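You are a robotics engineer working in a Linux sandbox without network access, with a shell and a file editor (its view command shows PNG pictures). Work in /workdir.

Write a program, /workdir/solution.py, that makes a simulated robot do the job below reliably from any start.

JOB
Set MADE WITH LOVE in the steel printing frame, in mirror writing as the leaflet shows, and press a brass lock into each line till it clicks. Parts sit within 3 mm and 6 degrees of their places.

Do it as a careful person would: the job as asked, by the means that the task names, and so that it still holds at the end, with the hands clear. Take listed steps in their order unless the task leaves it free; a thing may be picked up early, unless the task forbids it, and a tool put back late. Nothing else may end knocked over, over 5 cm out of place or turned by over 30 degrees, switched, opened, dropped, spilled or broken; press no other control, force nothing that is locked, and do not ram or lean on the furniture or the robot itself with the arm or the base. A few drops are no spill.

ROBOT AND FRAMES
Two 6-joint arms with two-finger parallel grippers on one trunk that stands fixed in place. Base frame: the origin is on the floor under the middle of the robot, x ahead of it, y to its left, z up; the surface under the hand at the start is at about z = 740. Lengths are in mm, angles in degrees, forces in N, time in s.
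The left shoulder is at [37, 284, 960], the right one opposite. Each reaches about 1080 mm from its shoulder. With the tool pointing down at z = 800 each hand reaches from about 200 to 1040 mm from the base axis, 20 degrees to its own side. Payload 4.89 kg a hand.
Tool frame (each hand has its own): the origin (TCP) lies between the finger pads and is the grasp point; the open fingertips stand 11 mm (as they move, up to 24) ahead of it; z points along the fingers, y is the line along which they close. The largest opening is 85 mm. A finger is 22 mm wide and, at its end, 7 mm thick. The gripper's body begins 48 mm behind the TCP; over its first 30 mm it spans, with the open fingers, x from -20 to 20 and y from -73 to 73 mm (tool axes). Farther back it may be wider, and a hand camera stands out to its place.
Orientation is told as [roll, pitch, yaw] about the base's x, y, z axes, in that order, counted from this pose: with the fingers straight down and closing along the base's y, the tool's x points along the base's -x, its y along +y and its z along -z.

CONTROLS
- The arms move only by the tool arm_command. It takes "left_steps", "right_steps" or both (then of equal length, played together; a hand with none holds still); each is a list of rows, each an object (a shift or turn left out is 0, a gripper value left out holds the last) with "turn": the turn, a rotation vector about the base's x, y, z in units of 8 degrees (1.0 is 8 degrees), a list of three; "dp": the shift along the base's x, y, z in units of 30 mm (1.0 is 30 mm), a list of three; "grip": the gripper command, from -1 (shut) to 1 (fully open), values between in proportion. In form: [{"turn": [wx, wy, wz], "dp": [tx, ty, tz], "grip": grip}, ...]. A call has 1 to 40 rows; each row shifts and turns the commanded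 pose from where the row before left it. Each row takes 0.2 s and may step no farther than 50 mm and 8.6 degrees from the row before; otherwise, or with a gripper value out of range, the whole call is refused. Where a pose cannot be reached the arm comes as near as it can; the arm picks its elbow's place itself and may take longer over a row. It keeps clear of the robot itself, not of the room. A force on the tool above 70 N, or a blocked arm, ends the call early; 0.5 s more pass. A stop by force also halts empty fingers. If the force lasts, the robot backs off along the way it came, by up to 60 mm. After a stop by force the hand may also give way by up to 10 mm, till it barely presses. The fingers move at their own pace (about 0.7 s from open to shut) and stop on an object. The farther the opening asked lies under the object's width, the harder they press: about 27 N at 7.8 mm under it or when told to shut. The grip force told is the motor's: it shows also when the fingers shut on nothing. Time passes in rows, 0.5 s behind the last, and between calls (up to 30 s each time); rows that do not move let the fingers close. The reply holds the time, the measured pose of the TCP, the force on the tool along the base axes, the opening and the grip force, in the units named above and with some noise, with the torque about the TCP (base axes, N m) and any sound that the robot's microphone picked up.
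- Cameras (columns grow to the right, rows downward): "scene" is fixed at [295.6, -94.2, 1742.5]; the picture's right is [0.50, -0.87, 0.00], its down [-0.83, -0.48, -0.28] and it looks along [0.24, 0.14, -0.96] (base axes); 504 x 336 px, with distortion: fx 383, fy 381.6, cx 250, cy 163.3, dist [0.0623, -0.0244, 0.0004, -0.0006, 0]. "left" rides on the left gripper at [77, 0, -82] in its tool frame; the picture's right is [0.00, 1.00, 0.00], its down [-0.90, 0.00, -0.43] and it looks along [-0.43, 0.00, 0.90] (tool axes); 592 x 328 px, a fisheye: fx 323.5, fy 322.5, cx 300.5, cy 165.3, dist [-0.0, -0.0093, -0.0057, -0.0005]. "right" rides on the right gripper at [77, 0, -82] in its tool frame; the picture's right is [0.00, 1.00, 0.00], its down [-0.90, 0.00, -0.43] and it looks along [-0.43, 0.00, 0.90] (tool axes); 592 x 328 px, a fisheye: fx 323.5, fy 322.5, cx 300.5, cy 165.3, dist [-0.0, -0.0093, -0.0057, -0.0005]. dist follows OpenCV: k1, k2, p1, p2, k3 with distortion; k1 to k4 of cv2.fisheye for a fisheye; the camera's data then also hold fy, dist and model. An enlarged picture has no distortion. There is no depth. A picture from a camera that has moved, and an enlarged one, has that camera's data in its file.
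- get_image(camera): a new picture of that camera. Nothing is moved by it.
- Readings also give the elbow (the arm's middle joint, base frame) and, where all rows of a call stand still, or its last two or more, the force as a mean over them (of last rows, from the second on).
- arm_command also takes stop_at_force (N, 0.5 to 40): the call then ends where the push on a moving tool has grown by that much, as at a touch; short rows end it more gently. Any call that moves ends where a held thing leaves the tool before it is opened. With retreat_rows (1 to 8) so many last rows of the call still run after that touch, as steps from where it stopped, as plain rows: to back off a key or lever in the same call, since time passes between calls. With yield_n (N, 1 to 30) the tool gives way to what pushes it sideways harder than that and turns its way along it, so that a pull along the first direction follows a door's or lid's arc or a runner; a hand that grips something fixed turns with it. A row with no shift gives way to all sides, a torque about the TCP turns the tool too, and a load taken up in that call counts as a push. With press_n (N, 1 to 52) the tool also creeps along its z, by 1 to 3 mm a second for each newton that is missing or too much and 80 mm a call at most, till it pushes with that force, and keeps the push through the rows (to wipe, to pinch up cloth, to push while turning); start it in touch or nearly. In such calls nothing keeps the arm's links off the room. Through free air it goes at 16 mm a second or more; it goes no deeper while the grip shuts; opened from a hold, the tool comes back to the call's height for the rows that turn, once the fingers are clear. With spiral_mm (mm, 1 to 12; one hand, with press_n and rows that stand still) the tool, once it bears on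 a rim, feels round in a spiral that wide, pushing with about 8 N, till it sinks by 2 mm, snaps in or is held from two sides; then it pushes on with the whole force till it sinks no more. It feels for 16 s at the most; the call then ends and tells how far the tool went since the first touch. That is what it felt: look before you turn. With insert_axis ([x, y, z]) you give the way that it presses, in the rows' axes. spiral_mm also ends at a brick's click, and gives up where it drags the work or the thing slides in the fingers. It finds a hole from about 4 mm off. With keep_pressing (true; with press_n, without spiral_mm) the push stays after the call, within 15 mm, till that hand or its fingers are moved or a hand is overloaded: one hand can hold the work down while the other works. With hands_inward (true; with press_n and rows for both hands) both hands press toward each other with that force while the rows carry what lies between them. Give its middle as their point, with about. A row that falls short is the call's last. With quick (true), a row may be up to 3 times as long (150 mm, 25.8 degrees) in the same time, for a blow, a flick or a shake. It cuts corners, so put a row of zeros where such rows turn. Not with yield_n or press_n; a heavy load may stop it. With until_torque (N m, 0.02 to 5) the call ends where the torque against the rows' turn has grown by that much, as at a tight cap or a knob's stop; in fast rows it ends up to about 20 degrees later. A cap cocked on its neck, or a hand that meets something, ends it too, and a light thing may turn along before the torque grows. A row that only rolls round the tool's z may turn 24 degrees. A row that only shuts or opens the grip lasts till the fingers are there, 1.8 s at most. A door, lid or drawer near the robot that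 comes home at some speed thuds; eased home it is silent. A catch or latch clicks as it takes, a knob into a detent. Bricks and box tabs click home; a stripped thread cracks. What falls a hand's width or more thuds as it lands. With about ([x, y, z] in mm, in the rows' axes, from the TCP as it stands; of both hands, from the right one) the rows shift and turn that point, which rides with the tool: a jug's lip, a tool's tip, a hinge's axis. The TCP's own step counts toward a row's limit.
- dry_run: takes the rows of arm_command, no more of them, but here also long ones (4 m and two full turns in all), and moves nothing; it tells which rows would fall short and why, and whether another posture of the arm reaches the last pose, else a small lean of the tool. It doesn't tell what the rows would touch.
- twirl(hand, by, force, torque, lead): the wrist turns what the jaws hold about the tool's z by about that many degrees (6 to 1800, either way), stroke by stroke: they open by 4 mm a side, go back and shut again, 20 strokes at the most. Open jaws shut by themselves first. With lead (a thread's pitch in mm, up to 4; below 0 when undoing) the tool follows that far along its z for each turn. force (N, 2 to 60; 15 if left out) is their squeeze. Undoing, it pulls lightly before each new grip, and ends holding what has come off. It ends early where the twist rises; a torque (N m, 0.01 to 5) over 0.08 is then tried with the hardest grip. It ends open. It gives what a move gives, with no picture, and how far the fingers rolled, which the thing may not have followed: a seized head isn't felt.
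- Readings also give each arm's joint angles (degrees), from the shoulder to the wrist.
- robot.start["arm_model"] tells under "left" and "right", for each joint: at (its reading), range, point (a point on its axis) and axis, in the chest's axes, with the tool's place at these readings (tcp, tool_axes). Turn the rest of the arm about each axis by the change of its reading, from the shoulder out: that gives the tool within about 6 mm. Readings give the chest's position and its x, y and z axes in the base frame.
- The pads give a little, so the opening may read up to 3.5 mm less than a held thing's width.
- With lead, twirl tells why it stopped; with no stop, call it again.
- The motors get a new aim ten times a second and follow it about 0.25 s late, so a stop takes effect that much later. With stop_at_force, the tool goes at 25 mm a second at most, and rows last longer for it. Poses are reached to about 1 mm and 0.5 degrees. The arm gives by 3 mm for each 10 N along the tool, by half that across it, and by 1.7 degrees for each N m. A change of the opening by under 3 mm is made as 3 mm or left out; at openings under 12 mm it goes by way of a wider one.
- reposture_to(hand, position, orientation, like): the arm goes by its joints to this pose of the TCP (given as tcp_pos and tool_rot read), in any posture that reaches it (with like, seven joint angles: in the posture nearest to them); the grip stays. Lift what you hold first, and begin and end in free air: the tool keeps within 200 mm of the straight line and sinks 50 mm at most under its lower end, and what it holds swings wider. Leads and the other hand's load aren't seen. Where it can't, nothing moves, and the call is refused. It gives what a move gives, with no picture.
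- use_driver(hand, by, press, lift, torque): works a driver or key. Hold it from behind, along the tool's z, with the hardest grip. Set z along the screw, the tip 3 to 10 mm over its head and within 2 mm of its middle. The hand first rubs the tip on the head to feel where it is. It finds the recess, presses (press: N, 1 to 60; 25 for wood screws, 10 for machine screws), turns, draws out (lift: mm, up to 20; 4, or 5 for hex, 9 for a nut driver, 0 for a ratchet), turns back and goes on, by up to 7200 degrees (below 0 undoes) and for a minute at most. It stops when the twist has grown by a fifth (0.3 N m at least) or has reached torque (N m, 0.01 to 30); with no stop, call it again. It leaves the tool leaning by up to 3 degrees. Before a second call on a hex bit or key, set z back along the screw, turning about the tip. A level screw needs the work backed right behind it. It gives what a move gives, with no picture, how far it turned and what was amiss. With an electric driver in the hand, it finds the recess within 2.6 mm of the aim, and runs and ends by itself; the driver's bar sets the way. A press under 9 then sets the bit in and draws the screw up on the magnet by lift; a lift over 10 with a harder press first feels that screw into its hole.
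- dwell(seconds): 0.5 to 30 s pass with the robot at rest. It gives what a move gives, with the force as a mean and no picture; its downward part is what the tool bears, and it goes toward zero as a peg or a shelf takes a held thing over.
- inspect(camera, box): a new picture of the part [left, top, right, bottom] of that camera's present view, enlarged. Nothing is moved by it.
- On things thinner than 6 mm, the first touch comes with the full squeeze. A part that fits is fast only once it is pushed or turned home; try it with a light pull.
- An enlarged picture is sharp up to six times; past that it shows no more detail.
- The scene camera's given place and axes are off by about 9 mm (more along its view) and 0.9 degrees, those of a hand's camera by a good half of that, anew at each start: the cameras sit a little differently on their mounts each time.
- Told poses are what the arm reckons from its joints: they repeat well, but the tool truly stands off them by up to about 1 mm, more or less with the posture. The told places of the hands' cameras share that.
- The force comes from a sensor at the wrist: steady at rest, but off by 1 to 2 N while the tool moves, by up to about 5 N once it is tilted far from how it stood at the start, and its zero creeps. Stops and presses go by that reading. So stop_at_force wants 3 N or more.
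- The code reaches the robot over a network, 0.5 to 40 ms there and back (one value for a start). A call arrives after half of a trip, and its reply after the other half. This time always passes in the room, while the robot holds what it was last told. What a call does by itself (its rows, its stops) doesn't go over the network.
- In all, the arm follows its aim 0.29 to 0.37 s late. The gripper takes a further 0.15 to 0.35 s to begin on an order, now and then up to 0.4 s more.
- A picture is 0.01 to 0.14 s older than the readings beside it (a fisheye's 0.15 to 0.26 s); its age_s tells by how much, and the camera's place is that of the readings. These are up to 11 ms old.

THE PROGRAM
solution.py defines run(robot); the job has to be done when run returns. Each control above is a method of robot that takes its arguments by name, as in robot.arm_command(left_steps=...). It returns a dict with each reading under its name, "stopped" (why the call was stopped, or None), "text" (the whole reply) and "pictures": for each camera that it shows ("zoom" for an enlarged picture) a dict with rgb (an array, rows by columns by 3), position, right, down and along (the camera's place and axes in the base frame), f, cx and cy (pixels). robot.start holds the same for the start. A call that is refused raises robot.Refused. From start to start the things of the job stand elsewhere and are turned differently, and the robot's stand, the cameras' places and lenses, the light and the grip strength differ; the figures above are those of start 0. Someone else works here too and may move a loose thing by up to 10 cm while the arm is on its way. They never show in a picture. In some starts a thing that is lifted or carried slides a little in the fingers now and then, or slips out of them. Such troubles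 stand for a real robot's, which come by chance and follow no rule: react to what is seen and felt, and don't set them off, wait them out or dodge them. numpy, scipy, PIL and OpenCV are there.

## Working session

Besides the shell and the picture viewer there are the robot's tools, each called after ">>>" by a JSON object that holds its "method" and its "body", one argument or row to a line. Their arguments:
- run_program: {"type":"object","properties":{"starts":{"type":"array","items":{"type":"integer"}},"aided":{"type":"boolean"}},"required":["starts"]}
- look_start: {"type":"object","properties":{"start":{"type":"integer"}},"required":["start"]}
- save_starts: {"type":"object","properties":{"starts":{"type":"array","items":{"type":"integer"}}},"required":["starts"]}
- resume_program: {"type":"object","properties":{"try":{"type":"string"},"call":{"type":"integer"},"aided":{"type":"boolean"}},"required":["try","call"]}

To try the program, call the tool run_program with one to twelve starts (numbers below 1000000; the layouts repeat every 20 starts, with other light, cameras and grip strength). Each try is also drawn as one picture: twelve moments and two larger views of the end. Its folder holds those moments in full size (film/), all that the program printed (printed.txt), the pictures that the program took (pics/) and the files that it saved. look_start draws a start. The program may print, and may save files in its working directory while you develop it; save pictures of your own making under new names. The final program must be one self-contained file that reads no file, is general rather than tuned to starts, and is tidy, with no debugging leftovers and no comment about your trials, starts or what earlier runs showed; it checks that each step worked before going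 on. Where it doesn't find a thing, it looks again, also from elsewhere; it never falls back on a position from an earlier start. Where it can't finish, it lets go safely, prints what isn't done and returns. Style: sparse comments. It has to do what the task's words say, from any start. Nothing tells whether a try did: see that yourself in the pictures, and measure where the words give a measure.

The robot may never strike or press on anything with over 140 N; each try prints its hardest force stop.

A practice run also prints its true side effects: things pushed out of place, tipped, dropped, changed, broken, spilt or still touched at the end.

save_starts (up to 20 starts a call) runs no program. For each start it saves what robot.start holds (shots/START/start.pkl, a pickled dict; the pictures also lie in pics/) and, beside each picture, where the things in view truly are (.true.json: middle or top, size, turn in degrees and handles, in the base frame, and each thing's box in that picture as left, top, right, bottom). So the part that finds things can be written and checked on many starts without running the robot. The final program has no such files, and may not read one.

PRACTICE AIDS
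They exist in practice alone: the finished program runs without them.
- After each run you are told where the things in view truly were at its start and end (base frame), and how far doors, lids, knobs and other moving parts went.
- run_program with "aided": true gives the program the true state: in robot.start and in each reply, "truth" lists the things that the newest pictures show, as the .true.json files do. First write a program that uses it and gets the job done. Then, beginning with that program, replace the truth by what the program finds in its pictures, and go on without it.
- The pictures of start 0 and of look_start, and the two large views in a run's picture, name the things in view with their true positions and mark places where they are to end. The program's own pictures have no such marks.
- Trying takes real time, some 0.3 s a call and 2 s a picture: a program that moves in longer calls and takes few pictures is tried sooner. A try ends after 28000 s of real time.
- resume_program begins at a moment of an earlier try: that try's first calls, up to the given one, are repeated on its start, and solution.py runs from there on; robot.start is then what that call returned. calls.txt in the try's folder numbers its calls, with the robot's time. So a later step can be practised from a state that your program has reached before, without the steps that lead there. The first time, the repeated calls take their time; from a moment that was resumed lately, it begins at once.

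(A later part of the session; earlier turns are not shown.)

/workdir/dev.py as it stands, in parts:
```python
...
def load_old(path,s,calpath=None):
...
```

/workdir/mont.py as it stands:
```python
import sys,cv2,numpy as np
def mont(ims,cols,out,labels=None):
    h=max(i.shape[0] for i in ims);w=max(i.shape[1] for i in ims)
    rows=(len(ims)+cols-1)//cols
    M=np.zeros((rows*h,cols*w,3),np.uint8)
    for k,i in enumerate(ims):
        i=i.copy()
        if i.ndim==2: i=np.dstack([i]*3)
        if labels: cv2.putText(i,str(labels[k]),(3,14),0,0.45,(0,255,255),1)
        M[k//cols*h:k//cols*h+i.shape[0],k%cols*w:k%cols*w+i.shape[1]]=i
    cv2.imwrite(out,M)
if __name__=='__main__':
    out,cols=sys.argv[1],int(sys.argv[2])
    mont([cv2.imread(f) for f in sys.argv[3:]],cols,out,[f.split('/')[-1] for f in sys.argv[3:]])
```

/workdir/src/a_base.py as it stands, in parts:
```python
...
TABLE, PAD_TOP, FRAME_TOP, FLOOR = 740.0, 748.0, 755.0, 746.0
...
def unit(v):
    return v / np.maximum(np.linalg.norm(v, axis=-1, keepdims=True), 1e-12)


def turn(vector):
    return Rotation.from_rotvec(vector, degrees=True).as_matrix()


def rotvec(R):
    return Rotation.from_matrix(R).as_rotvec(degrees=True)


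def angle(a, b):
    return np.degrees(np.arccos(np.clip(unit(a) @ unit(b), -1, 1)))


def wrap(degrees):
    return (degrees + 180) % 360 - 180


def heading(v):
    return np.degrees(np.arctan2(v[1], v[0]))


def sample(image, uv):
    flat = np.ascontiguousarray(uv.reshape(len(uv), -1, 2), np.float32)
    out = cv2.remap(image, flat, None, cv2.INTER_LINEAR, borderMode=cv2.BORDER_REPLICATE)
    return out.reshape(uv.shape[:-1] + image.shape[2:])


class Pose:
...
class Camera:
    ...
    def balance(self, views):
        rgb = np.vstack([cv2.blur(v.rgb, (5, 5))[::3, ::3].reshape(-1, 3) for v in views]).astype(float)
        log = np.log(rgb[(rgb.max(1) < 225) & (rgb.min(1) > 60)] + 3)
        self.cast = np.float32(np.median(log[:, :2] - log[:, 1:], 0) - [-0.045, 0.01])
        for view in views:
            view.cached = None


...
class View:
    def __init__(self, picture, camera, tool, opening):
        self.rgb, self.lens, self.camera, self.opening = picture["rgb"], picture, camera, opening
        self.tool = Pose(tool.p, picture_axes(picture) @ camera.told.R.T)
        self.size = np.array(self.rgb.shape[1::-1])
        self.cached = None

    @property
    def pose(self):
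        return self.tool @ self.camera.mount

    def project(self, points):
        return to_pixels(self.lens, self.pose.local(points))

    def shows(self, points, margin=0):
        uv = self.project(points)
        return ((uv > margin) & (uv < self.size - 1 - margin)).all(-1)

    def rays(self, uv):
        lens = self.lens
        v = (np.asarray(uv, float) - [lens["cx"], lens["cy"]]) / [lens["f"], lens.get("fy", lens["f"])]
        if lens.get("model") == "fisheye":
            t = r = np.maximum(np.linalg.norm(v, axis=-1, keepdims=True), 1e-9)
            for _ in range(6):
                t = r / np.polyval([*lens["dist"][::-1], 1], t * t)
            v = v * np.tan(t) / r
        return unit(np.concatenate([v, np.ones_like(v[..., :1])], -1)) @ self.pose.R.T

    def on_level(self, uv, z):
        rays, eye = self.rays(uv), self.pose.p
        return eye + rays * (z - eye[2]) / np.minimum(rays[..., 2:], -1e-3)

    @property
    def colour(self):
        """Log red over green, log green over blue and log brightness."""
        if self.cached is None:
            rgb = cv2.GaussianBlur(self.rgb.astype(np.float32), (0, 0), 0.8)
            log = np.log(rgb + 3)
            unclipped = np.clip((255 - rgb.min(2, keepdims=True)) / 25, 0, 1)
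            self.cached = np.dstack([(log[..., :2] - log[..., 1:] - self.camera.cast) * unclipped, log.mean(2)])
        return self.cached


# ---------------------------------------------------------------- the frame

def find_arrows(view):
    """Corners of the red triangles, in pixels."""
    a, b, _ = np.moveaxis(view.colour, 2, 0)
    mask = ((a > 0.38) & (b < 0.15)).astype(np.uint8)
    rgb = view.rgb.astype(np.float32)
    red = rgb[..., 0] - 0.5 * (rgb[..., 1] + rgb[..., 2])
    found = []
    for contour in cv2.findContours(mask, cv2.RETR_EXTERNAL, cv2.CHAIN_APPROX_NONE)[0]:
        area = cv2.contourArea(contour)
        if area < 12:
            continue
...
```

View /workdir/view/a.png

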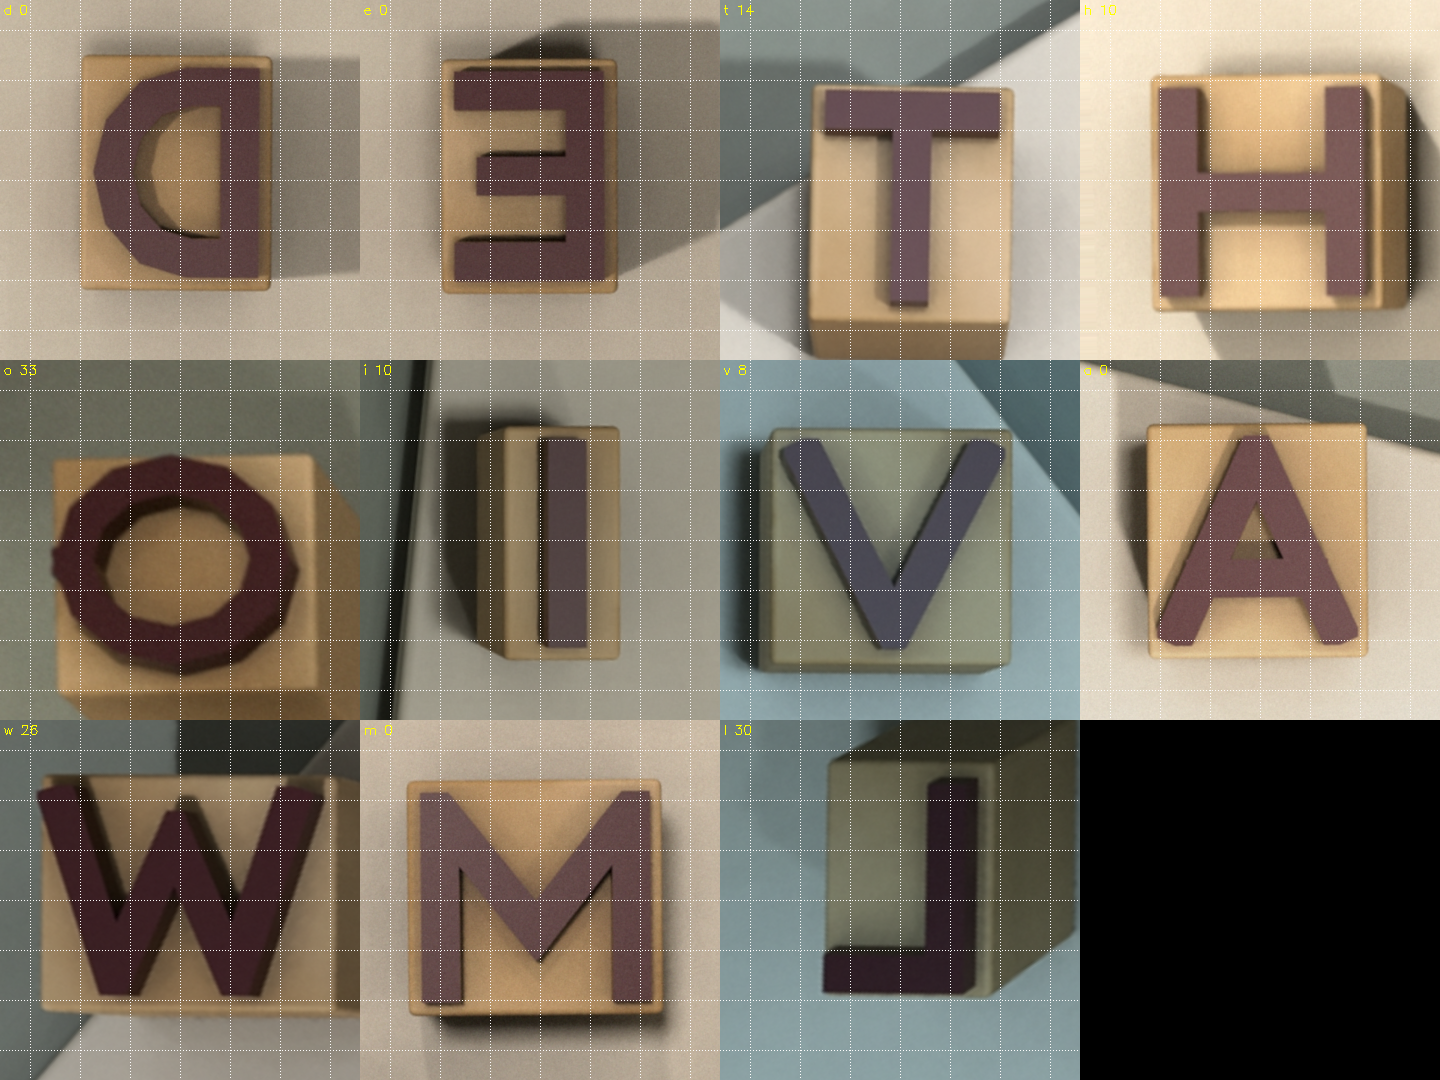

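```bash
cd /workdir; cat > src/b_parts.py <<'E'


# ---------------------------------------------------------------- part shapes

def mirrored(half, axis=0):
    other = [(-x, y) if axis == 0 else (x, -y) for x, y in half[::-1]]
    return half + [p for p in other if p not in half]


def oval(a, b):
    return [(a * np.cos(t), b * np.sin(t)) for t in np.radians(np.arange(0, 360, 22.5))]


H = 10.5
# Width of each block and the outline of its mirrored letter, anticlockwise, then any hole.
GLYPHS = {
    "M": (26, [mirrored([(0, -6.3), (7.6, 3), (7.6, -H), (11.6, -H), (11.6, H), (8.8, H), (0, -0.3)])]),
    "A": (22, [mirrored([(4.4, -5.7), (6.6, -H), (9, -H), (10, -9.4), (1.5, H)]), [(0, 4), (2.6, -1.8), (-2.6, -1.8)]]),
    "D": (20, [mirrored([(8.3, H), (1, H), (-3.5, 9.3), (-7, 5.4), (-8.3, 0)], 1),
               mirrored([(-4.2, 0), (-3.4, 3.2), (-1.3, 5.6), (1.5, 6.5), (4.3, 6.5)], 1)]),
    "E": (18, [mirrored([(7.5, H), (-7.5, H), (-7.5, 6.5), (3.5, 6.5), (3.5, 2), (-5.3, 2)], 1)]),
    "W": (30, [mirrored([(0, 0.3), (4.2, -H), (8, -H), (14.2, 9.6), (13, H), (10.2, H), (6.3, -2.9), (1.3, 8)])]),
    "I": (12, [mirrored([(2, -H), (2, H)])]),
    "T": (20, [mirrored([(2, -H), (2, 6.5), (8.7, 6.5), (8.7, H)])]),
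    "H": (24, [mirrored([(6.4, -2), (6.4, -H), (10.4, -H), (10.4, H), (6.4, H), (6.4, 2)])]),
    "L": (17, [[(7.1, -H), (7.1, H), (3.1, H), (3.1, -6.5), (-7.1, -6.5), (-7.1, -H)]]),
    "O": (26, [oval(12, 10.7), oval(7.8, 6.6)[::-1]]),
    "V": (24, [mirrored([(1.3, -H), (11, 9.2), (9.9, H), (7.4, H), (0, -4)])]),
    "F": (18, [[(7.5, -H), (7.5, H), (-7.5, H), (-7.5, 6.5), (3.5, 6.5), (3.5, 2), (-5.3, 2), (-5.3, -2), (3.5, -2),
                (3.5, -H)]]),
    "N": (24, [[(10.4, -H), (10.4, H), (7.6, H), (-6.4, -4.2), (-6.4, H), (-10.4, H), (-10.4, -H), (-7.6, -H),
                (6.4, 4.2), (6.4, -H)]]),
}
LOCK, RELIEF = "lock", 3.0
CORNERS = np.array(list(itertools.product((-1, 1), repeat=3)), float)
BODY, INK = 1, 2


class Shape:
    """A box with a raised letter, and points along its edges with the faces that meet there."""

    def __init__(self, name):
        self.name = name
        width, outlines = GLYPHS.get(name, (16, []))
        self.half = np.array([width / 2, 12, 9.5 if name == LOCK else 10])
        self.corners = CORNERS * self.half
        self.outlines = [np.c_[o, np.full(len(o), self.half[2])] for o in outlines]
        self.extremes = np.vstack([self.corners] + [o + Z * RELIEF for o in self.outlines])
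        self.alike = [np.eye(3)]
        if name in ("I", "H", "O", "N", LOCK):
            self.alike += [turn(180 * axis) for axis in ((Z, X, Y) if name == LOCK else (Z,))]
        edges = []
        for along, a, b in ((X, Y, Z), (Y, Z, X), (Z, X, Y)):
            for i, j, t in itertools.product((-1, 1), (-1, 1), np.linspace(-0.84, 0.84, 8)):
                edges.append(((i * a + j * b + t * along) * self.half, along, i * a, j * b, [BODY] * 3))
        for outline in self.outlines:
            for start, end in zip(outline, np.roll(outline, -1, 0)):
                count, along = int(np.linalg.norm(end - start) / 2.6 + 0.3), unit(end - start)
                for t in (np.arange(count) + 0.5) / max(count, 1):
                    for rise, face in ((RELIEF, Z), (0, -Z)):
                        edges.append((start + t * (end - start) + Z * rise, along, np.cross(along, Z), face, [INK] * 3))
        self.points, self.along, self.face1, self.face2, material = map(np.array, zip(*edges))
        self.material = material[:, 0]

    def draw(self, project, from_above, size):
        image = np.zeros((size, size), np.uint8)

        def pixels(points):
            return np.round(np.clip(project(points), -2000, 2000) * 16).astype(np.int32)

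        def body():
            cv2.fillConvexPoly(image, cv2.convexHull(pixels(self.corners)), BODY, shift=4)

        if from_above:
            body()
        if self.outlines:
            low, high = ([pixels(o + Z * rise) for o in self.outlines] for rise in (0, RELIEF))
            cv2.fillPoly(image, high, INK, shift=4)
            for a, b in zip(low, high):
                for wall in np.stack([a, np.roll(a, 1, 0), np.roll(b, 1, 0), b], 1):
                    cv2.fillConvexPoly(image, wall, INK, shift=4)
        if not from_above:
            body()
        return image

    def between(self, R1, R2):
        return min(np.linalg.norm(rotvec(R1 @ same @ R2.T)) for same in self.alike)


SHAPES = {name: Shape(name) for name in [*GLYPHS, LOCK]}


# ---------------------------------------------------------------- fitting parts to pictures

def ramp(value, low, high):
    return np.clip((value - low) / (high - low), 0, 1)


def materials(colour):
    """How much each pixel looks like any part at all, like ink, and like brass."""
    a, b = colour[..., 0], colour[..., 1]
    ink = ramp(a - 0.7 * b, 0.09, 0.19) * ramp(a, 0.03, 0.1)
    return np.maximum(ink, ramp(0.55 * a + 0.83 * b, 0.09, 0.2)), ink, ramp(b - 1.5 * a, 0.12, 0.3)


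def facing(direction):
    """Axes whose z is this direction."""
    z = unit(direction)
    x = unit(np.cross(Y if abs(z[1]) < 0.9 else X, z))
    return np.array([x, np.cross(z, x), z]).T


RADII = np.arange(1.5, 22, 1.5)
RING = RADII[:, None, None] * np.stack([f(np.linspace(0, 2 * np.pi, 64, endpoint=False)) for f in (np.cos, np.sin)], -1)


def ring_spectrum(layers, centre, scale):
    rings = np.array([sample(cv2.GaussianBlur(layer.astype(np.float32), (0, 0), 0.8 * scale), centre + RING * scale)
                      * weight for layer, weight in zip(layers, (1, 1.3))]) * np.sqrt(RADII)[:, None]
    return np.fft.rfft(rings.reshape(-1, 64)).astype(np.complex64), (rings ** 2).sum()


def centroid(weights):
    m = cv2.moments(weights.astype(np.float32))
    return np.array([m["m10"], m["m01"]]) / max(m["m00"], 1e-6)


@lru_cache(None)
def templates(name):
    """The part's look from all sides, in a form that is matched at every roll at once."""
    shape, count, entries = SHAPES[name], 300, []
    for k in range(count):
        z, t = 1 - (2 * k + 1) / count, k * np.pi * (3 - np.sqrt(5))
        R = facing(np.array([np.sqrt(1 - z * z) * np.cos(t), np.sqrt(1 - z * z) * np.sin(t), z]))
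        image = shape.draw(lambda p: (p @ R)[:, :2] * 2 + 48, z < 0, 96)
        middle = centroid(image > 0)
        entries.append((*ring_spectrum([image > 0, image == INK], middle, 2), R.T, (middle - 48) / 2))
    return [np.array(column) for column in zip(*entries)]


class Patch:
    """The piece of a view around a point, seen head-on at a fixed scale."""
    SIZE, SCALE = 180, 3.0

    def __init__(self, view, point, hidden=()):
        self.view, self.eye = view, view.pose.p
        self.range = np.linalg.norm(point - self.eye)
        self.pose = Pose(self.eye, facing(point - self.eye))
        self.middle = (self.SIZE - 1) / 2
        fine = (np.arange(2 * self.SIZE) - 0.5) / 2
        points = self.at(np.stack(np.meshgrid(fine, fine), -1))
        rgb = cv2.resize(sample(view.rgb, view.project(points)).astype(np.float32), None, fx=0.5, fy=0.5,
                         interpolation=cv2.INTER_AREA)
        self.rgb = rgb
        self.log = np.log(rgb + 8)
        self.solid, self.ink, self.brass = materials(chroma(rgb, view.camera.cast, 0.6))
        valid = view.shows(points[::2, ::2]).astype(np.uint8)
        for corners in [*view.tool(finger_corners(view.opening)), *hidden]:
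            local = self.pose.local(corners)
            if local[:, 2].min() > 5:
                cv2.fillConvexPoly(valid, cv2.convexHull(self.project(corners).astype(np.int32)), 0)
        self.valid = valid.astype(np.float32)
        self.layers = np.dstack([self.solid, self.ink, self.valid])

    def at(self, uv):
        flat = (uv - self.middle) / self.SCALE
        return self.pose(np.concatenate([flat, np.full_like(flat[..., :1], self.range)], -1))

    def project(self, points):
        v = self.pose.local(points)
        return v[..., :2] / v[..., 2:] * self.range * self.SCALE + self.middle

    def render(self, shape, pose):
        return shape.draw(lambda p: self.project(pose(p)), pose.local(self.eye)[2] > shape.half[2], self.SIZE)

    def blob(self):
        """The outline, filled in, of the thing nearest to the middle."""
        mask = cv2.morphologyEx((self.solid * self.valid > 0.5).astype(np.uint8), cv2.MORPH_CLOSE, np.ones((5, 5)))
        filled = np.zeros_like(mask)
        cv2.drawContours(filled, cv2.findContours(mask, cv2.RETR_EXTERNAL, cv2.CHAIN_APPROX_NONE)[0], -1, 1, -1)
        filled = cv2.morphologyEx(filled, cv2.MORPH_OPEN, np.ones((7, 7)))
        count, labels, stats, _ = cv2.connectedComponentsWithStats(filled)
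        grid = np.stack(np.meshgrid(*[np.arange(self.SIZE)] * 2), -1)
        near = np.linalg.norm(grid - self.middle, axis=2) < 14 * self.SCALE
        votes = np.bincount(labels[near], minlength=count)
        if count < 2 or votes[1:].max() < 25 * self.SCALE ** 2:
            return None
        whole, centre = labels == 1 + votes[1:].argmax(), np.full(2, self.middle)
        for _ in range(8):
            blob = whole & (np.linalg.norm(grid - centre, axis=2) < 21.5 * self.SCALE)
            centre = centroid(blob)
        return blob if blob.any() else None

    def guesses(self, names, count):
        """Likely parts and poses, by their templates."""
        blob = self.blob()
        if blob is None:
            return []
        centre = centroid(blob)
        spectrum, _ = ring_spectrum([blob, blob * self.ink], centre, self.SCALE)
        found = []
        for name in names:
            spectra, energy, axes, middles = templates(name)
            cost = energy[:, None] - 2 * np.fft.irfft(np.einsum("krf,rf->kf", spectra.conj(), spectrum))
            chosen = []
            for index in np.argsort(cost, axis=None)[:60]:
                k, roll = divmod(index, 64)
                R = self.pose.R @ turn(Z * roll * 360 / 64)
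                if all(np.trace(R @ axes[k] @ same @ other.T) < 2.7 for other in chosen for same in SHAPES[name].alike):
                    chosen.append(R @ axes[k])
                    found.append((cost[k, roll], name, Pose(self.at(centre) - R[:, :2] @ middles[k], chosen[-1])))
                if len(chosen) >= max(2, count // len(names)):
                    break
        return [Fit(name, pose) for _, name, pose in sorted(found, key=lambda f: f[0])[:count]]

    def edges(self, shape, pose, reach):
        """Visible edge points, the way across each edge, how far off it is seen, and how clearly."""
        eye = pose.local(self.eye)
        sight = eye - shape.points
        front1, front2 = ((unit(sight) * face).sum(1) for face in (shape.face1, shape.face2))
        crease = (np.minimum(front1, front2) > 0.12) & (shape.material == BODY)
        keep = crease | (front1 * front2 < 0)
        across = unit(np.cross(shape.along, sight))
        across *= np.sign((across * (shape.face1 + shape.face2)).sum(1))[:, None]
        points, across = pose(shape.points[keep]), across[keep] @ pose.R.T
        material, crease = shape.material[keep], crease[keep]
        uv = self.project(points[:, None] + np.array([-0.6, 0.6])[:, None] * across[:, None])
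        uv = np.clip(np.round(uv), 0, self.SIZE - 1).astype(int)
        inside, outside = self.render(shape, pose)[uv[..., 1], uv[..., 0]].T
        keep = (inside == material) & np.where(crease, outside == BODY, outside < material)
        points, across, material, crease = points[keep], across[keep], material[keep], crease[keep]
        if not len(points):
            return points, across, np.zeros(0), np.zeros(0)
        step = 1 / 3
        steps = np.arange(-round(reach / step) - 3, round(reach / step) + 4) * step
        uv = self.project(points[:, None] + steps[:, None] * across[:, None])
        layers, log = sample(self.layers, uv), sample(self.log, uv)
        member = np.where((material == INK)[:, None], layers[..., 1], layers[..., 0])
        drop = (member[:, :-6] + member[:, 1:-5] - member[:, 5:-1] - member[:, 6:]) / 2
        change = log[:, 4:-2] - log[:, 2:-4]
        change = np.abs(change.mean(2)) + 2 * change.std(2)
        strength = np.where(crease[:, None], 0.6, 0.35 + 0.65 * drop) * change / (change + 0.12)
        offsets = steps[3:-3]
        best = (strength * (1 - 0.4 * (offsets / reach) ** 2)).argmax(1)
        rows = np.arange(len(best))
        left, peak, right = (change[rows, np.clip(best + k, 0, len(offsets) - 1)] for k in (-1, 0, 1))
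        fine = np.clip((left - right) / np.minimum(2 * (left - 2 * peak + right), -1e-6), -0.5, 0.5)
        seen = layers[rows, best + 3, 2] > 0.99
        return points[seen], across[seen], (offsets[best] + fine * step)[seen], np.maximum(strength[rows, best], 0)[seen]

    def mismatch(self, shape, pose):
        """Area in square mm where the picture's materials differ from the part's."""
        image = self.render(shape, pose)
        solid = (image > 0).astype(np.uint8)
        near = cv2.dilate(solid, np.ones((17, 17)))
        glare = self.rgb.min(2) > 200
        wrong = np.abs(solid - self.solid) * np.where(solid, ~glare, 0.6) + 1.5 * np.abs((image == INK) - self.ink)
        return (wrong * near * self.valid).sum() / self.SCALE ** 2


class Fit:
    """A part's name and pose, and how badly they explain the pictures."""

    def __init__(self, name, pose):
        self.name, self.shape, self.pose, self.cost, self.support = name, SHAPES[name], pose, np.inf, 0

    def refine(self, patches, reaches, pull=None):
        """Moves the pose onto the edges in the pictures; pull gives further equations."""
        for reach in reaches:
            points, across, offset, strength = map(np.concatenate, zip(
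                *[patch.edges(self.shape, self.pose, reach) for patch in patches]))
            rows = np.c_[across, np.cross(points - self.pose.p, across) * np.pi / 180]
            more, wanted = pull(self) if pull else (np.zeros((0, 6)), np.zeros(0))
            step = np.zeros(6)
            for _ in range(3):
                weighted = rows.T * strength / (1 + ((offset - rows @ step) / (0.4 * reach)) ** 2)
                step = np.linalg.solve(weighted @ rows + more.T @ more + np.diag([0.03] * 3 + [0.004] * 3),
                                       weighted @ offset + more.T @ wanted)
            self.pose = Pose(self.pose.p + step[:3], turn(step[3:]) @ self.pose.R)
        near = np.exp(-((offset - rows @ step) / 0.5) ** 2)
        self.support = (near * ramp(strength, 0.05, 0.35)).sum() / max(len(near), 30)
        self.cost = np.mean([patch.mismatch(self.shape, self.pose) for patch in patches]) + 100 * (1 - self.support)
        return self

    @property
    def bottom(self):
        return self.pose(self.shape.extremes)[:, 2].min()

    def differs(self, other):
        return self.name != other.name or self.shape.between(self.pose.R, other.pose.R) > 25


def resting(fit):
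    """Draws a part down or up toward the heights at which things lie."""
    gap = np.clip(fit.bottom, TABLE, FRAME_TOP) - fit.bottom
    weight = 0.5 if gap else 0.02
    return np.r_[Z, 0, 0, 0][None] * weight, np.array([gap * weight])


def recognise(patches, known=()):
    """The fits that explain these patches of one part, best first."""
    blobs = [(patch, blob) for patch in patches for blob in [patch.blob()] if blob is not None]
    if not blobs:
        return []
    brass = np.mean([patch.brass[blob].mean() for patch, blob in blobs]) > 0.25
    names = [LOCK] if brass else list(GLYPHS)
    fits = [Fit(f.name, f.pose) for f in known if f.name in names]
    for patch in patches[-1:] if fits else patches:
        fits += patch.guesses(names, 6 if brass else 16)
    fits = sorted((f.refine(patches, (3, 2.4, 1.7), resting) for f in fits), key=lambda f: f.cost)[:10]
    distinct = []
    for fit in sorted((f.refine(patches, (2, 1.4, 1, 1), resting) for f in fits), key=lambda f: f.cost):
        if all(fit.differs(other) for other in distinct):
            distinct.append(fit)
    return distinct
E
python3 - <<'E'
s=open('/workdir/src/a_base.py').read()
old=s[s.index('    @property\n    def colour(self):'):s.index('# ---------------------------------------------------------------- the frame')]
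new='''    @property
    def colour(self):
        return chroma(self.rgb, self.camera.cast, 0.8)


def chroma(rgb, cast, blur):
    """Log red over green and log green over blue, with the camera's cast taken off."""
    rgb = cv2.GaussianBlur(rgb.astype(np.float32), (0, 0), blur)
    log = np.log(rgb + 3)
    return (log[..., :2] - log[..., 1:] - cast) * np.clip((255 - rgb.min(2, keepdims=True)) / 25, 0, 1)


def tip_reach(opening):
    return float(np.interp(opening, [0, 24, 40, 60, 85], [23.8, 23.8, 22.5, 19, 10.7]))


def finger_corners(opening):
    """Corners of boxes around both pads and the links behind them, in the tool's axes."""
    gap, tip = opening / 2, tip_reach(opening)
    spans = [((-11, 11), (gap, gap + 7.5), (tip - 38, tip)),
             ((-8, 8), (gap + 7, gap + 13), (tip - 38, tip - 4)),
             ((-14, 14), (gap + 5, gap + 22), (tip - 52, tip - 26)),
             ((-20, 20), (8, gap + 32), (-70, tip - 48))]
    return np.array([np.array(list(itertools.product(*s))) * [1, side, 1] for s in spans for side in (-1, 1)])


'''
s=s.replace(old,new).replace("        for view in views:\n            view.cached = None\n","").replace("        self.cached = None\n","").replace("a, b, _ = np.moveaxis","a, b = np.moveaxis")
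open('/workdir/src/a_base.py','w').write(s)
E
cat >> dev.py <<'E'
def overlay(patch,fit,k=1):
    im=cv2.resize(np.clip(patch.rgb*min(3,200/np.percentile(patch.rgb,97)),0,255).astype(np.uint8)[...,::-1],None,fx=k,fy=k,interpolation=cv2.INTER_CUBIC)
    im[cv2.resize(patch.valid,None,fx=k,fy=k)<.5]//=2
    if fit:
        P,_,o,st=patch.edges(fit.shape,fit.pose,1)
        for (u,v),s_ in zip((patch.project(P)+.5)*k-.5,st): cv2.circle(im,(int(round(u)),int(round(v))),0 if k<2 else 1,(0,255,0) if s_>.2 else (255,255,0),-1)
    return im
def maskim(p): return (np.dstack([p.brass,p.solid*.6,p.ink])*255).astype(np.uint8)
def tname(t): return LOCK if 'brass' in t['name'] else t['name'][7].upper()
def judge(f,t):
    c=f.pose(Z*(0 if f.name==LOCK else 1.5)); tilt=angle(f.pose.R[:,2],Z)
    dy=wrap(heading(f.pose.R[:,0])-t['yaw'])
    if len(f.shape.alike)>1: dy=wrap(2*dy)/2
    if f.name==LOCK: tilt=min(tilt,180-tilt)
    return c-t['centre'],tilt-t['tilt'],dy
E
cat > t5.py <<'E'
from dev import *
import time
t0=time.time();[templates(n) for n in SHAPES];print(time.time()-t0)
ims=[];lb=[]
for s in (0,7):
    V,cams,fr=load_old(f'runs/006_start{s}/log.pkl',s)
    for v in V:
        t=v.truth
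        if not t: continue
        t0=time.time();p=Patch(v,np.array(t['centre'])+[2,-2,0]);F=recognise([p])
        if not F: print('none',v.name);continue
        f=F[0];e,dt,dy=judge(f,t)
        print(len(ims)//2,v.name[:4],tname(t),t['tilt'],'->',f.name,'%.0f s%.2f'%(f.cost,f.support),e.round(1),'%.0f %.0f'%(dt,dy),[(g.name,round(g.cost)) for g in F[1:3]],'%.1fs'%(time.time()-t0),'' if f.name==tname(t) else 'XXX')
        ims+=[overlay(p,f),maskim(p)];lb+=[len(ims)//2-1,'']
mont(ims[:64],8,'view/a.png',lb)
E
python3 t5.py
```

```text
2.256995916366577
0 left 4 4 [530.02   4.27 754.32] -101.37 0.15 [-1.51  2.74 13.51] [None, None]
0 right 4 4 [529.84   3.49 755.1 ] -101.67 0.11 [0.67 0.29 4.92] [array([528.,   2., 755.]), array([529.,  -0., 755.])]
0 far  A 90 -> V 70 s0.74 [-1.8  2.2  0.9] -1 -176 [('A', 73), ('A', 91)] 0.2s XXX
1 far  D 0 -> D 118 s0.88 [-1.1  2.  -4.6] 1 2 [('E', 345), ('E', 358)] 0.4s 
2 far  E 0 -> E 148 s0.74 [-1.8  0.9 -5.9] 4 0 [('F', 190), ('L', 210)] 0.3s 
3 far  W 18 -> W 152 s0.74 [ 2.  -0.4 -1. ] 1 1 [('N', 321), ('M', 351)] 0.2s 
4 far  T 0 -> T 63 s0.89 [ 0.9 -0.5 -2.7] 0 1 [('L', 197), ('I', 233)] 0.2s 
5 far  H 0 -> H 95 s0.84 [-0.3 -1.1 -6.2] 3 0 [('N', 212), ('T', 279)] 0.2s 
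6 far  O 0 -> O 109 s0.85 [ 1.7  1.2 -3.3] 1 1 [('O', 264), ('D', 313)] 0.3s 
7 far  lock 0 -> lock 27 s0.90 [ 1.9  1.7 -6.9] 4 -0 [('lock', 35), ('lock', 36)] 0.1s 
8 near A 90 -> E 50 s0.80 [-9.   1.8 16.5] 53 -171 [('F', 50), ('A', 57)] 0.3s XXX
9 near A 90 -> A 92 s0.76 [-1.7  1.   2. ] 17 0 [('T', 102), ('I', 110)] 0.2s 
10 near W 18 -> W 181 s0.79 [ 1.  -0.  -1.7] 2 2 [('M', 390), ('E', 391)] 0.2s 
11 near W 18 -> W 154 s0.83 [-0.6 -0.4 -1.6] 1 1 [('M', 356), ('V', 409)] 0.2s 
12 near D 0 -> D 80 s0.91 [ 1.6  0.7 -3.6] 0 1 [('D', 219), ('L', 237)] 0.2s 
13 near D 0 -> D 79 s0.86 [-1.3  0.4 -4.3] 1 1 [('D', 241), ('L', 251)] 0.2s 
14 near E 0 -> E 96 s0.93 [ 1.2  0.6 -2.1] 0 1 [('F', 146), ('E', 194)] 0.4s 
15 near E 0 -> E 92 s0.85 [-0.5  0.8 -2.6] 2 0 [('F', 162), ('L', 217)] 0.3s 
16 far  M 29 -> I 61 s0.68 [ 6.7 -1.2 -1.1] 80 -60 [('L', 76), ('I', 77)] 0.3s XXX
17 far  I 0 -> I 60 s0.96 [ 1.7  0.5 -1.9] 0 -0 [('L', 135), ('F', 167)] 0.2s 
18 far  L 26 -> L 87 s0.82 [-0.7 -0.8  2.1] 2 -2 [('I', 190), ('L', 230)] 0.2s 
19 far  V 0 -> V 89 s0.84 [1.  0.8 1.1] 1 0 [('A', 232), ('H', 285)] 0.2s 
20 far  E 0 -> E 94 s0.92 [ 1.1 -0.1  0.2] 0 0 [('F', 148), ('L', 209)] 0.2s 
21 far  lock 0 -> lock 235 s0.71 [ 0.6 -1.8  3.3] 76 42 [('lock', 235), ('lock', 238)] 0.1s 
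22 far  lock 0 -> lock 17 s0.94 [ 3.4 -1.7 -7.4] 1 -1 [('lock', 49), ('lock', 55)] 0.1s 
23 near M 29 -> M 88 s0.97 [ 0.   0.  -0.1] -1 -0 [('E', 309), ('M', 310)] 0.2s 
24 near M 29 -> M 100 s0.89 [-0.2 -0.2 -0.3] 1 0 [('H', 236), ('M', 249)] 0.2s 
25 near L 26 -> L 75 s0.89 [ 0.  -0.1 -0.1] 0 -1 [('I', 170), ('F', 206)] 0.2s 
26 near L 26 -> L 74 s0.91 [-1.  -0.3  0. ] 0 1 [('I', 247), ('F', 290)] 0.2s 
27 near I 0 -> I 52 s0.97 [ 1.1  0.4 -1.8] 1 -0 [('L', 144), ('E', 185)] 0.2s 
28 near I 0 -> I 118 s0.91 [-3.5 -0.  -3.5] 1 0 [('I', 204), ('E', 236)] 0.2s 
29 near V 0 -> V 96 s0.87 [-0.5  0.2 -0.3] 1 0 [('A', 232), ('H', 289)] 0.3s 
30 near V 0 -> V 147 s0.93 [0.2 0.4 0.9] 1 0 [('A', 245), ('N', 316)] 0.2s 
7 left 4 4 [562.05  48.1  755.01] -18.5 0.11 [-1.54  2.91  6.59] [array([559.,  49., 755.]), None]
7 right 3 4 [562.03  47.97 754.51] -18.01 0.1 [0.63 2.19 1.95] [None, array([563.,  44., 755.])]
31 far  A 0 -> A 96 s0.86 [2.1 2.7 3.4] 7 -1 [('V', 180), ('T', 302)] 0.2s 
32 far  D 0 -> D 84 s0.83 [ 1.2  1.5 -2.3] 3 -1 [('D', 220), ('L', 261)] 0.2s 
33 far  E 0 -> E 71 s0.93 [ 1.5  1.2 -3.1] 0 -0 [('F', 126), ('L', 191)] 0.2s 
34 far  W 0 -> W 130 s0.88 [ 2.2  0.4 -3.9] 2 -0 [('M', 320), ('V', 386)] 0.2s 
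35 far  T 0 -> T 69 s0.93 [-0.1  2.4  1.1] 2 -2 [('T', 159), ('F', 182)] 0.2s 
36 far  H 64 -> V 31 s0.97 [-0.5 -0.7  1. ] -2 178 [('N', 32), ('A', 33)] 0.2s XXX
37 far  O 25 -> O 74 s0.91 [-1.6  0.5  0.5] 2 -0 [('O', 164), ('D', 173)] 0.3s 
38 far  lock 0 -> lock 21 s0.90 [ 2.9  0.4 -7.8] 0 -1 [('lock', 40), ('lock', 44)] 0.1s 
39 near H 64 -> L 190 s0.65 [ 0.3 -1.   0.5] 72 70 [('O', 223), ('M', 224)] 0.2s XXX
40 near H 64 -> A 60 s0.91 [ 7.1 -0.3 -4.2] 26 -29 [('T', 63), ('D', 65)] 0.2s XXX
41 near O 25 -> O 93 s0.90 [ 0. -0.  0.] 2 0 [('O', 193), ('D', 218)] 0.2s 
42 near O 25 -> O 85 s0.86 [-0.2  0.7  0. ] 1 -1 [('D', 238), ('O', 307)] 0.2s 
43 near A 0 -> A 79 s0.92 [ 0.3 -0.1 -0.7] 1 -1 [('V', 144), ('T', 289)] 0.2s 
44 near A 0 -> A 88 s0.79 [ 0.6  0.4 -0.7] 5 -0 [('V', 157), ('T', 322)] 0.3s 
45 near D 0 -> D 84 s0.74 [ 2.4  0.3 -4.4] 1 -1 [('D', 223), ('L', 285)] 0.2s 
46 near D 0 -> D 91 s0.83 [-0.   0.1 -3.4] 4 -1 [('L', 266), ('D', 273)] 0.2s 
47 far  M 0 -> M 99 s0.91 [ 2.3 -0.9 -4.2] 1 -1 [('M', 226), ('H', 259)] 0.2s 
48 far  I 0 -> I 70 s0.96 [ 0.2  1.6 -7.7] 1 -1 [('L', 208), ('L', 228)] 0.2s 
49 far  L 0 -> L 66 s0.95 [ 2.2 -1.3 -4.8] 1 -1 [('T', 229), ('T', 231)] 0.2s 
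50 far  V 0 -> V 101 s0.91 [ 0.7 -0.1 -0.4] 1 0 [('A', 204), ('H', 300)] 0.2s 
51 far  E 0 -> E 85 s0.87 [ 1.2 -2.  -5.7] 1 -0 [('F', 134), ('L', 187)] 0.2s 
52 far  lock 0 -> lock 29 s0.83 [ 1.2 -0.9 -1.6] 46 -1 [('lock', 31), ('lock', 31)] 0.1s 
53 far  lock 0 -> lock 26 s0.87 [-1.5 -2.  -7.8] 1 -0 [('lock', 57), ('lock', 57)] 0.1s 
54 near M 0 -> M 97 s0.91 [ 0.9 -0.  -2.6] 1 -0 [('M', 222), ('H', 238)] 0.2s 
55 near M 0 -> M 142 s0.85 [-0.8 -0.7 -3.4] 0 -1 [('H', 312), ('M', 322)] 0.2s 
56 near I 0 -> I 40 s0.97 [ 0.9  0.1 -3.4] 0 -1 [('L', 337), ('L', 361)] 0.2s 
57 near I 0 -> I 51 s0.95 [-0.7 -0.4 -4.8] 1 -1 [('L', 326), ('E', 353)] 0.2s 
```

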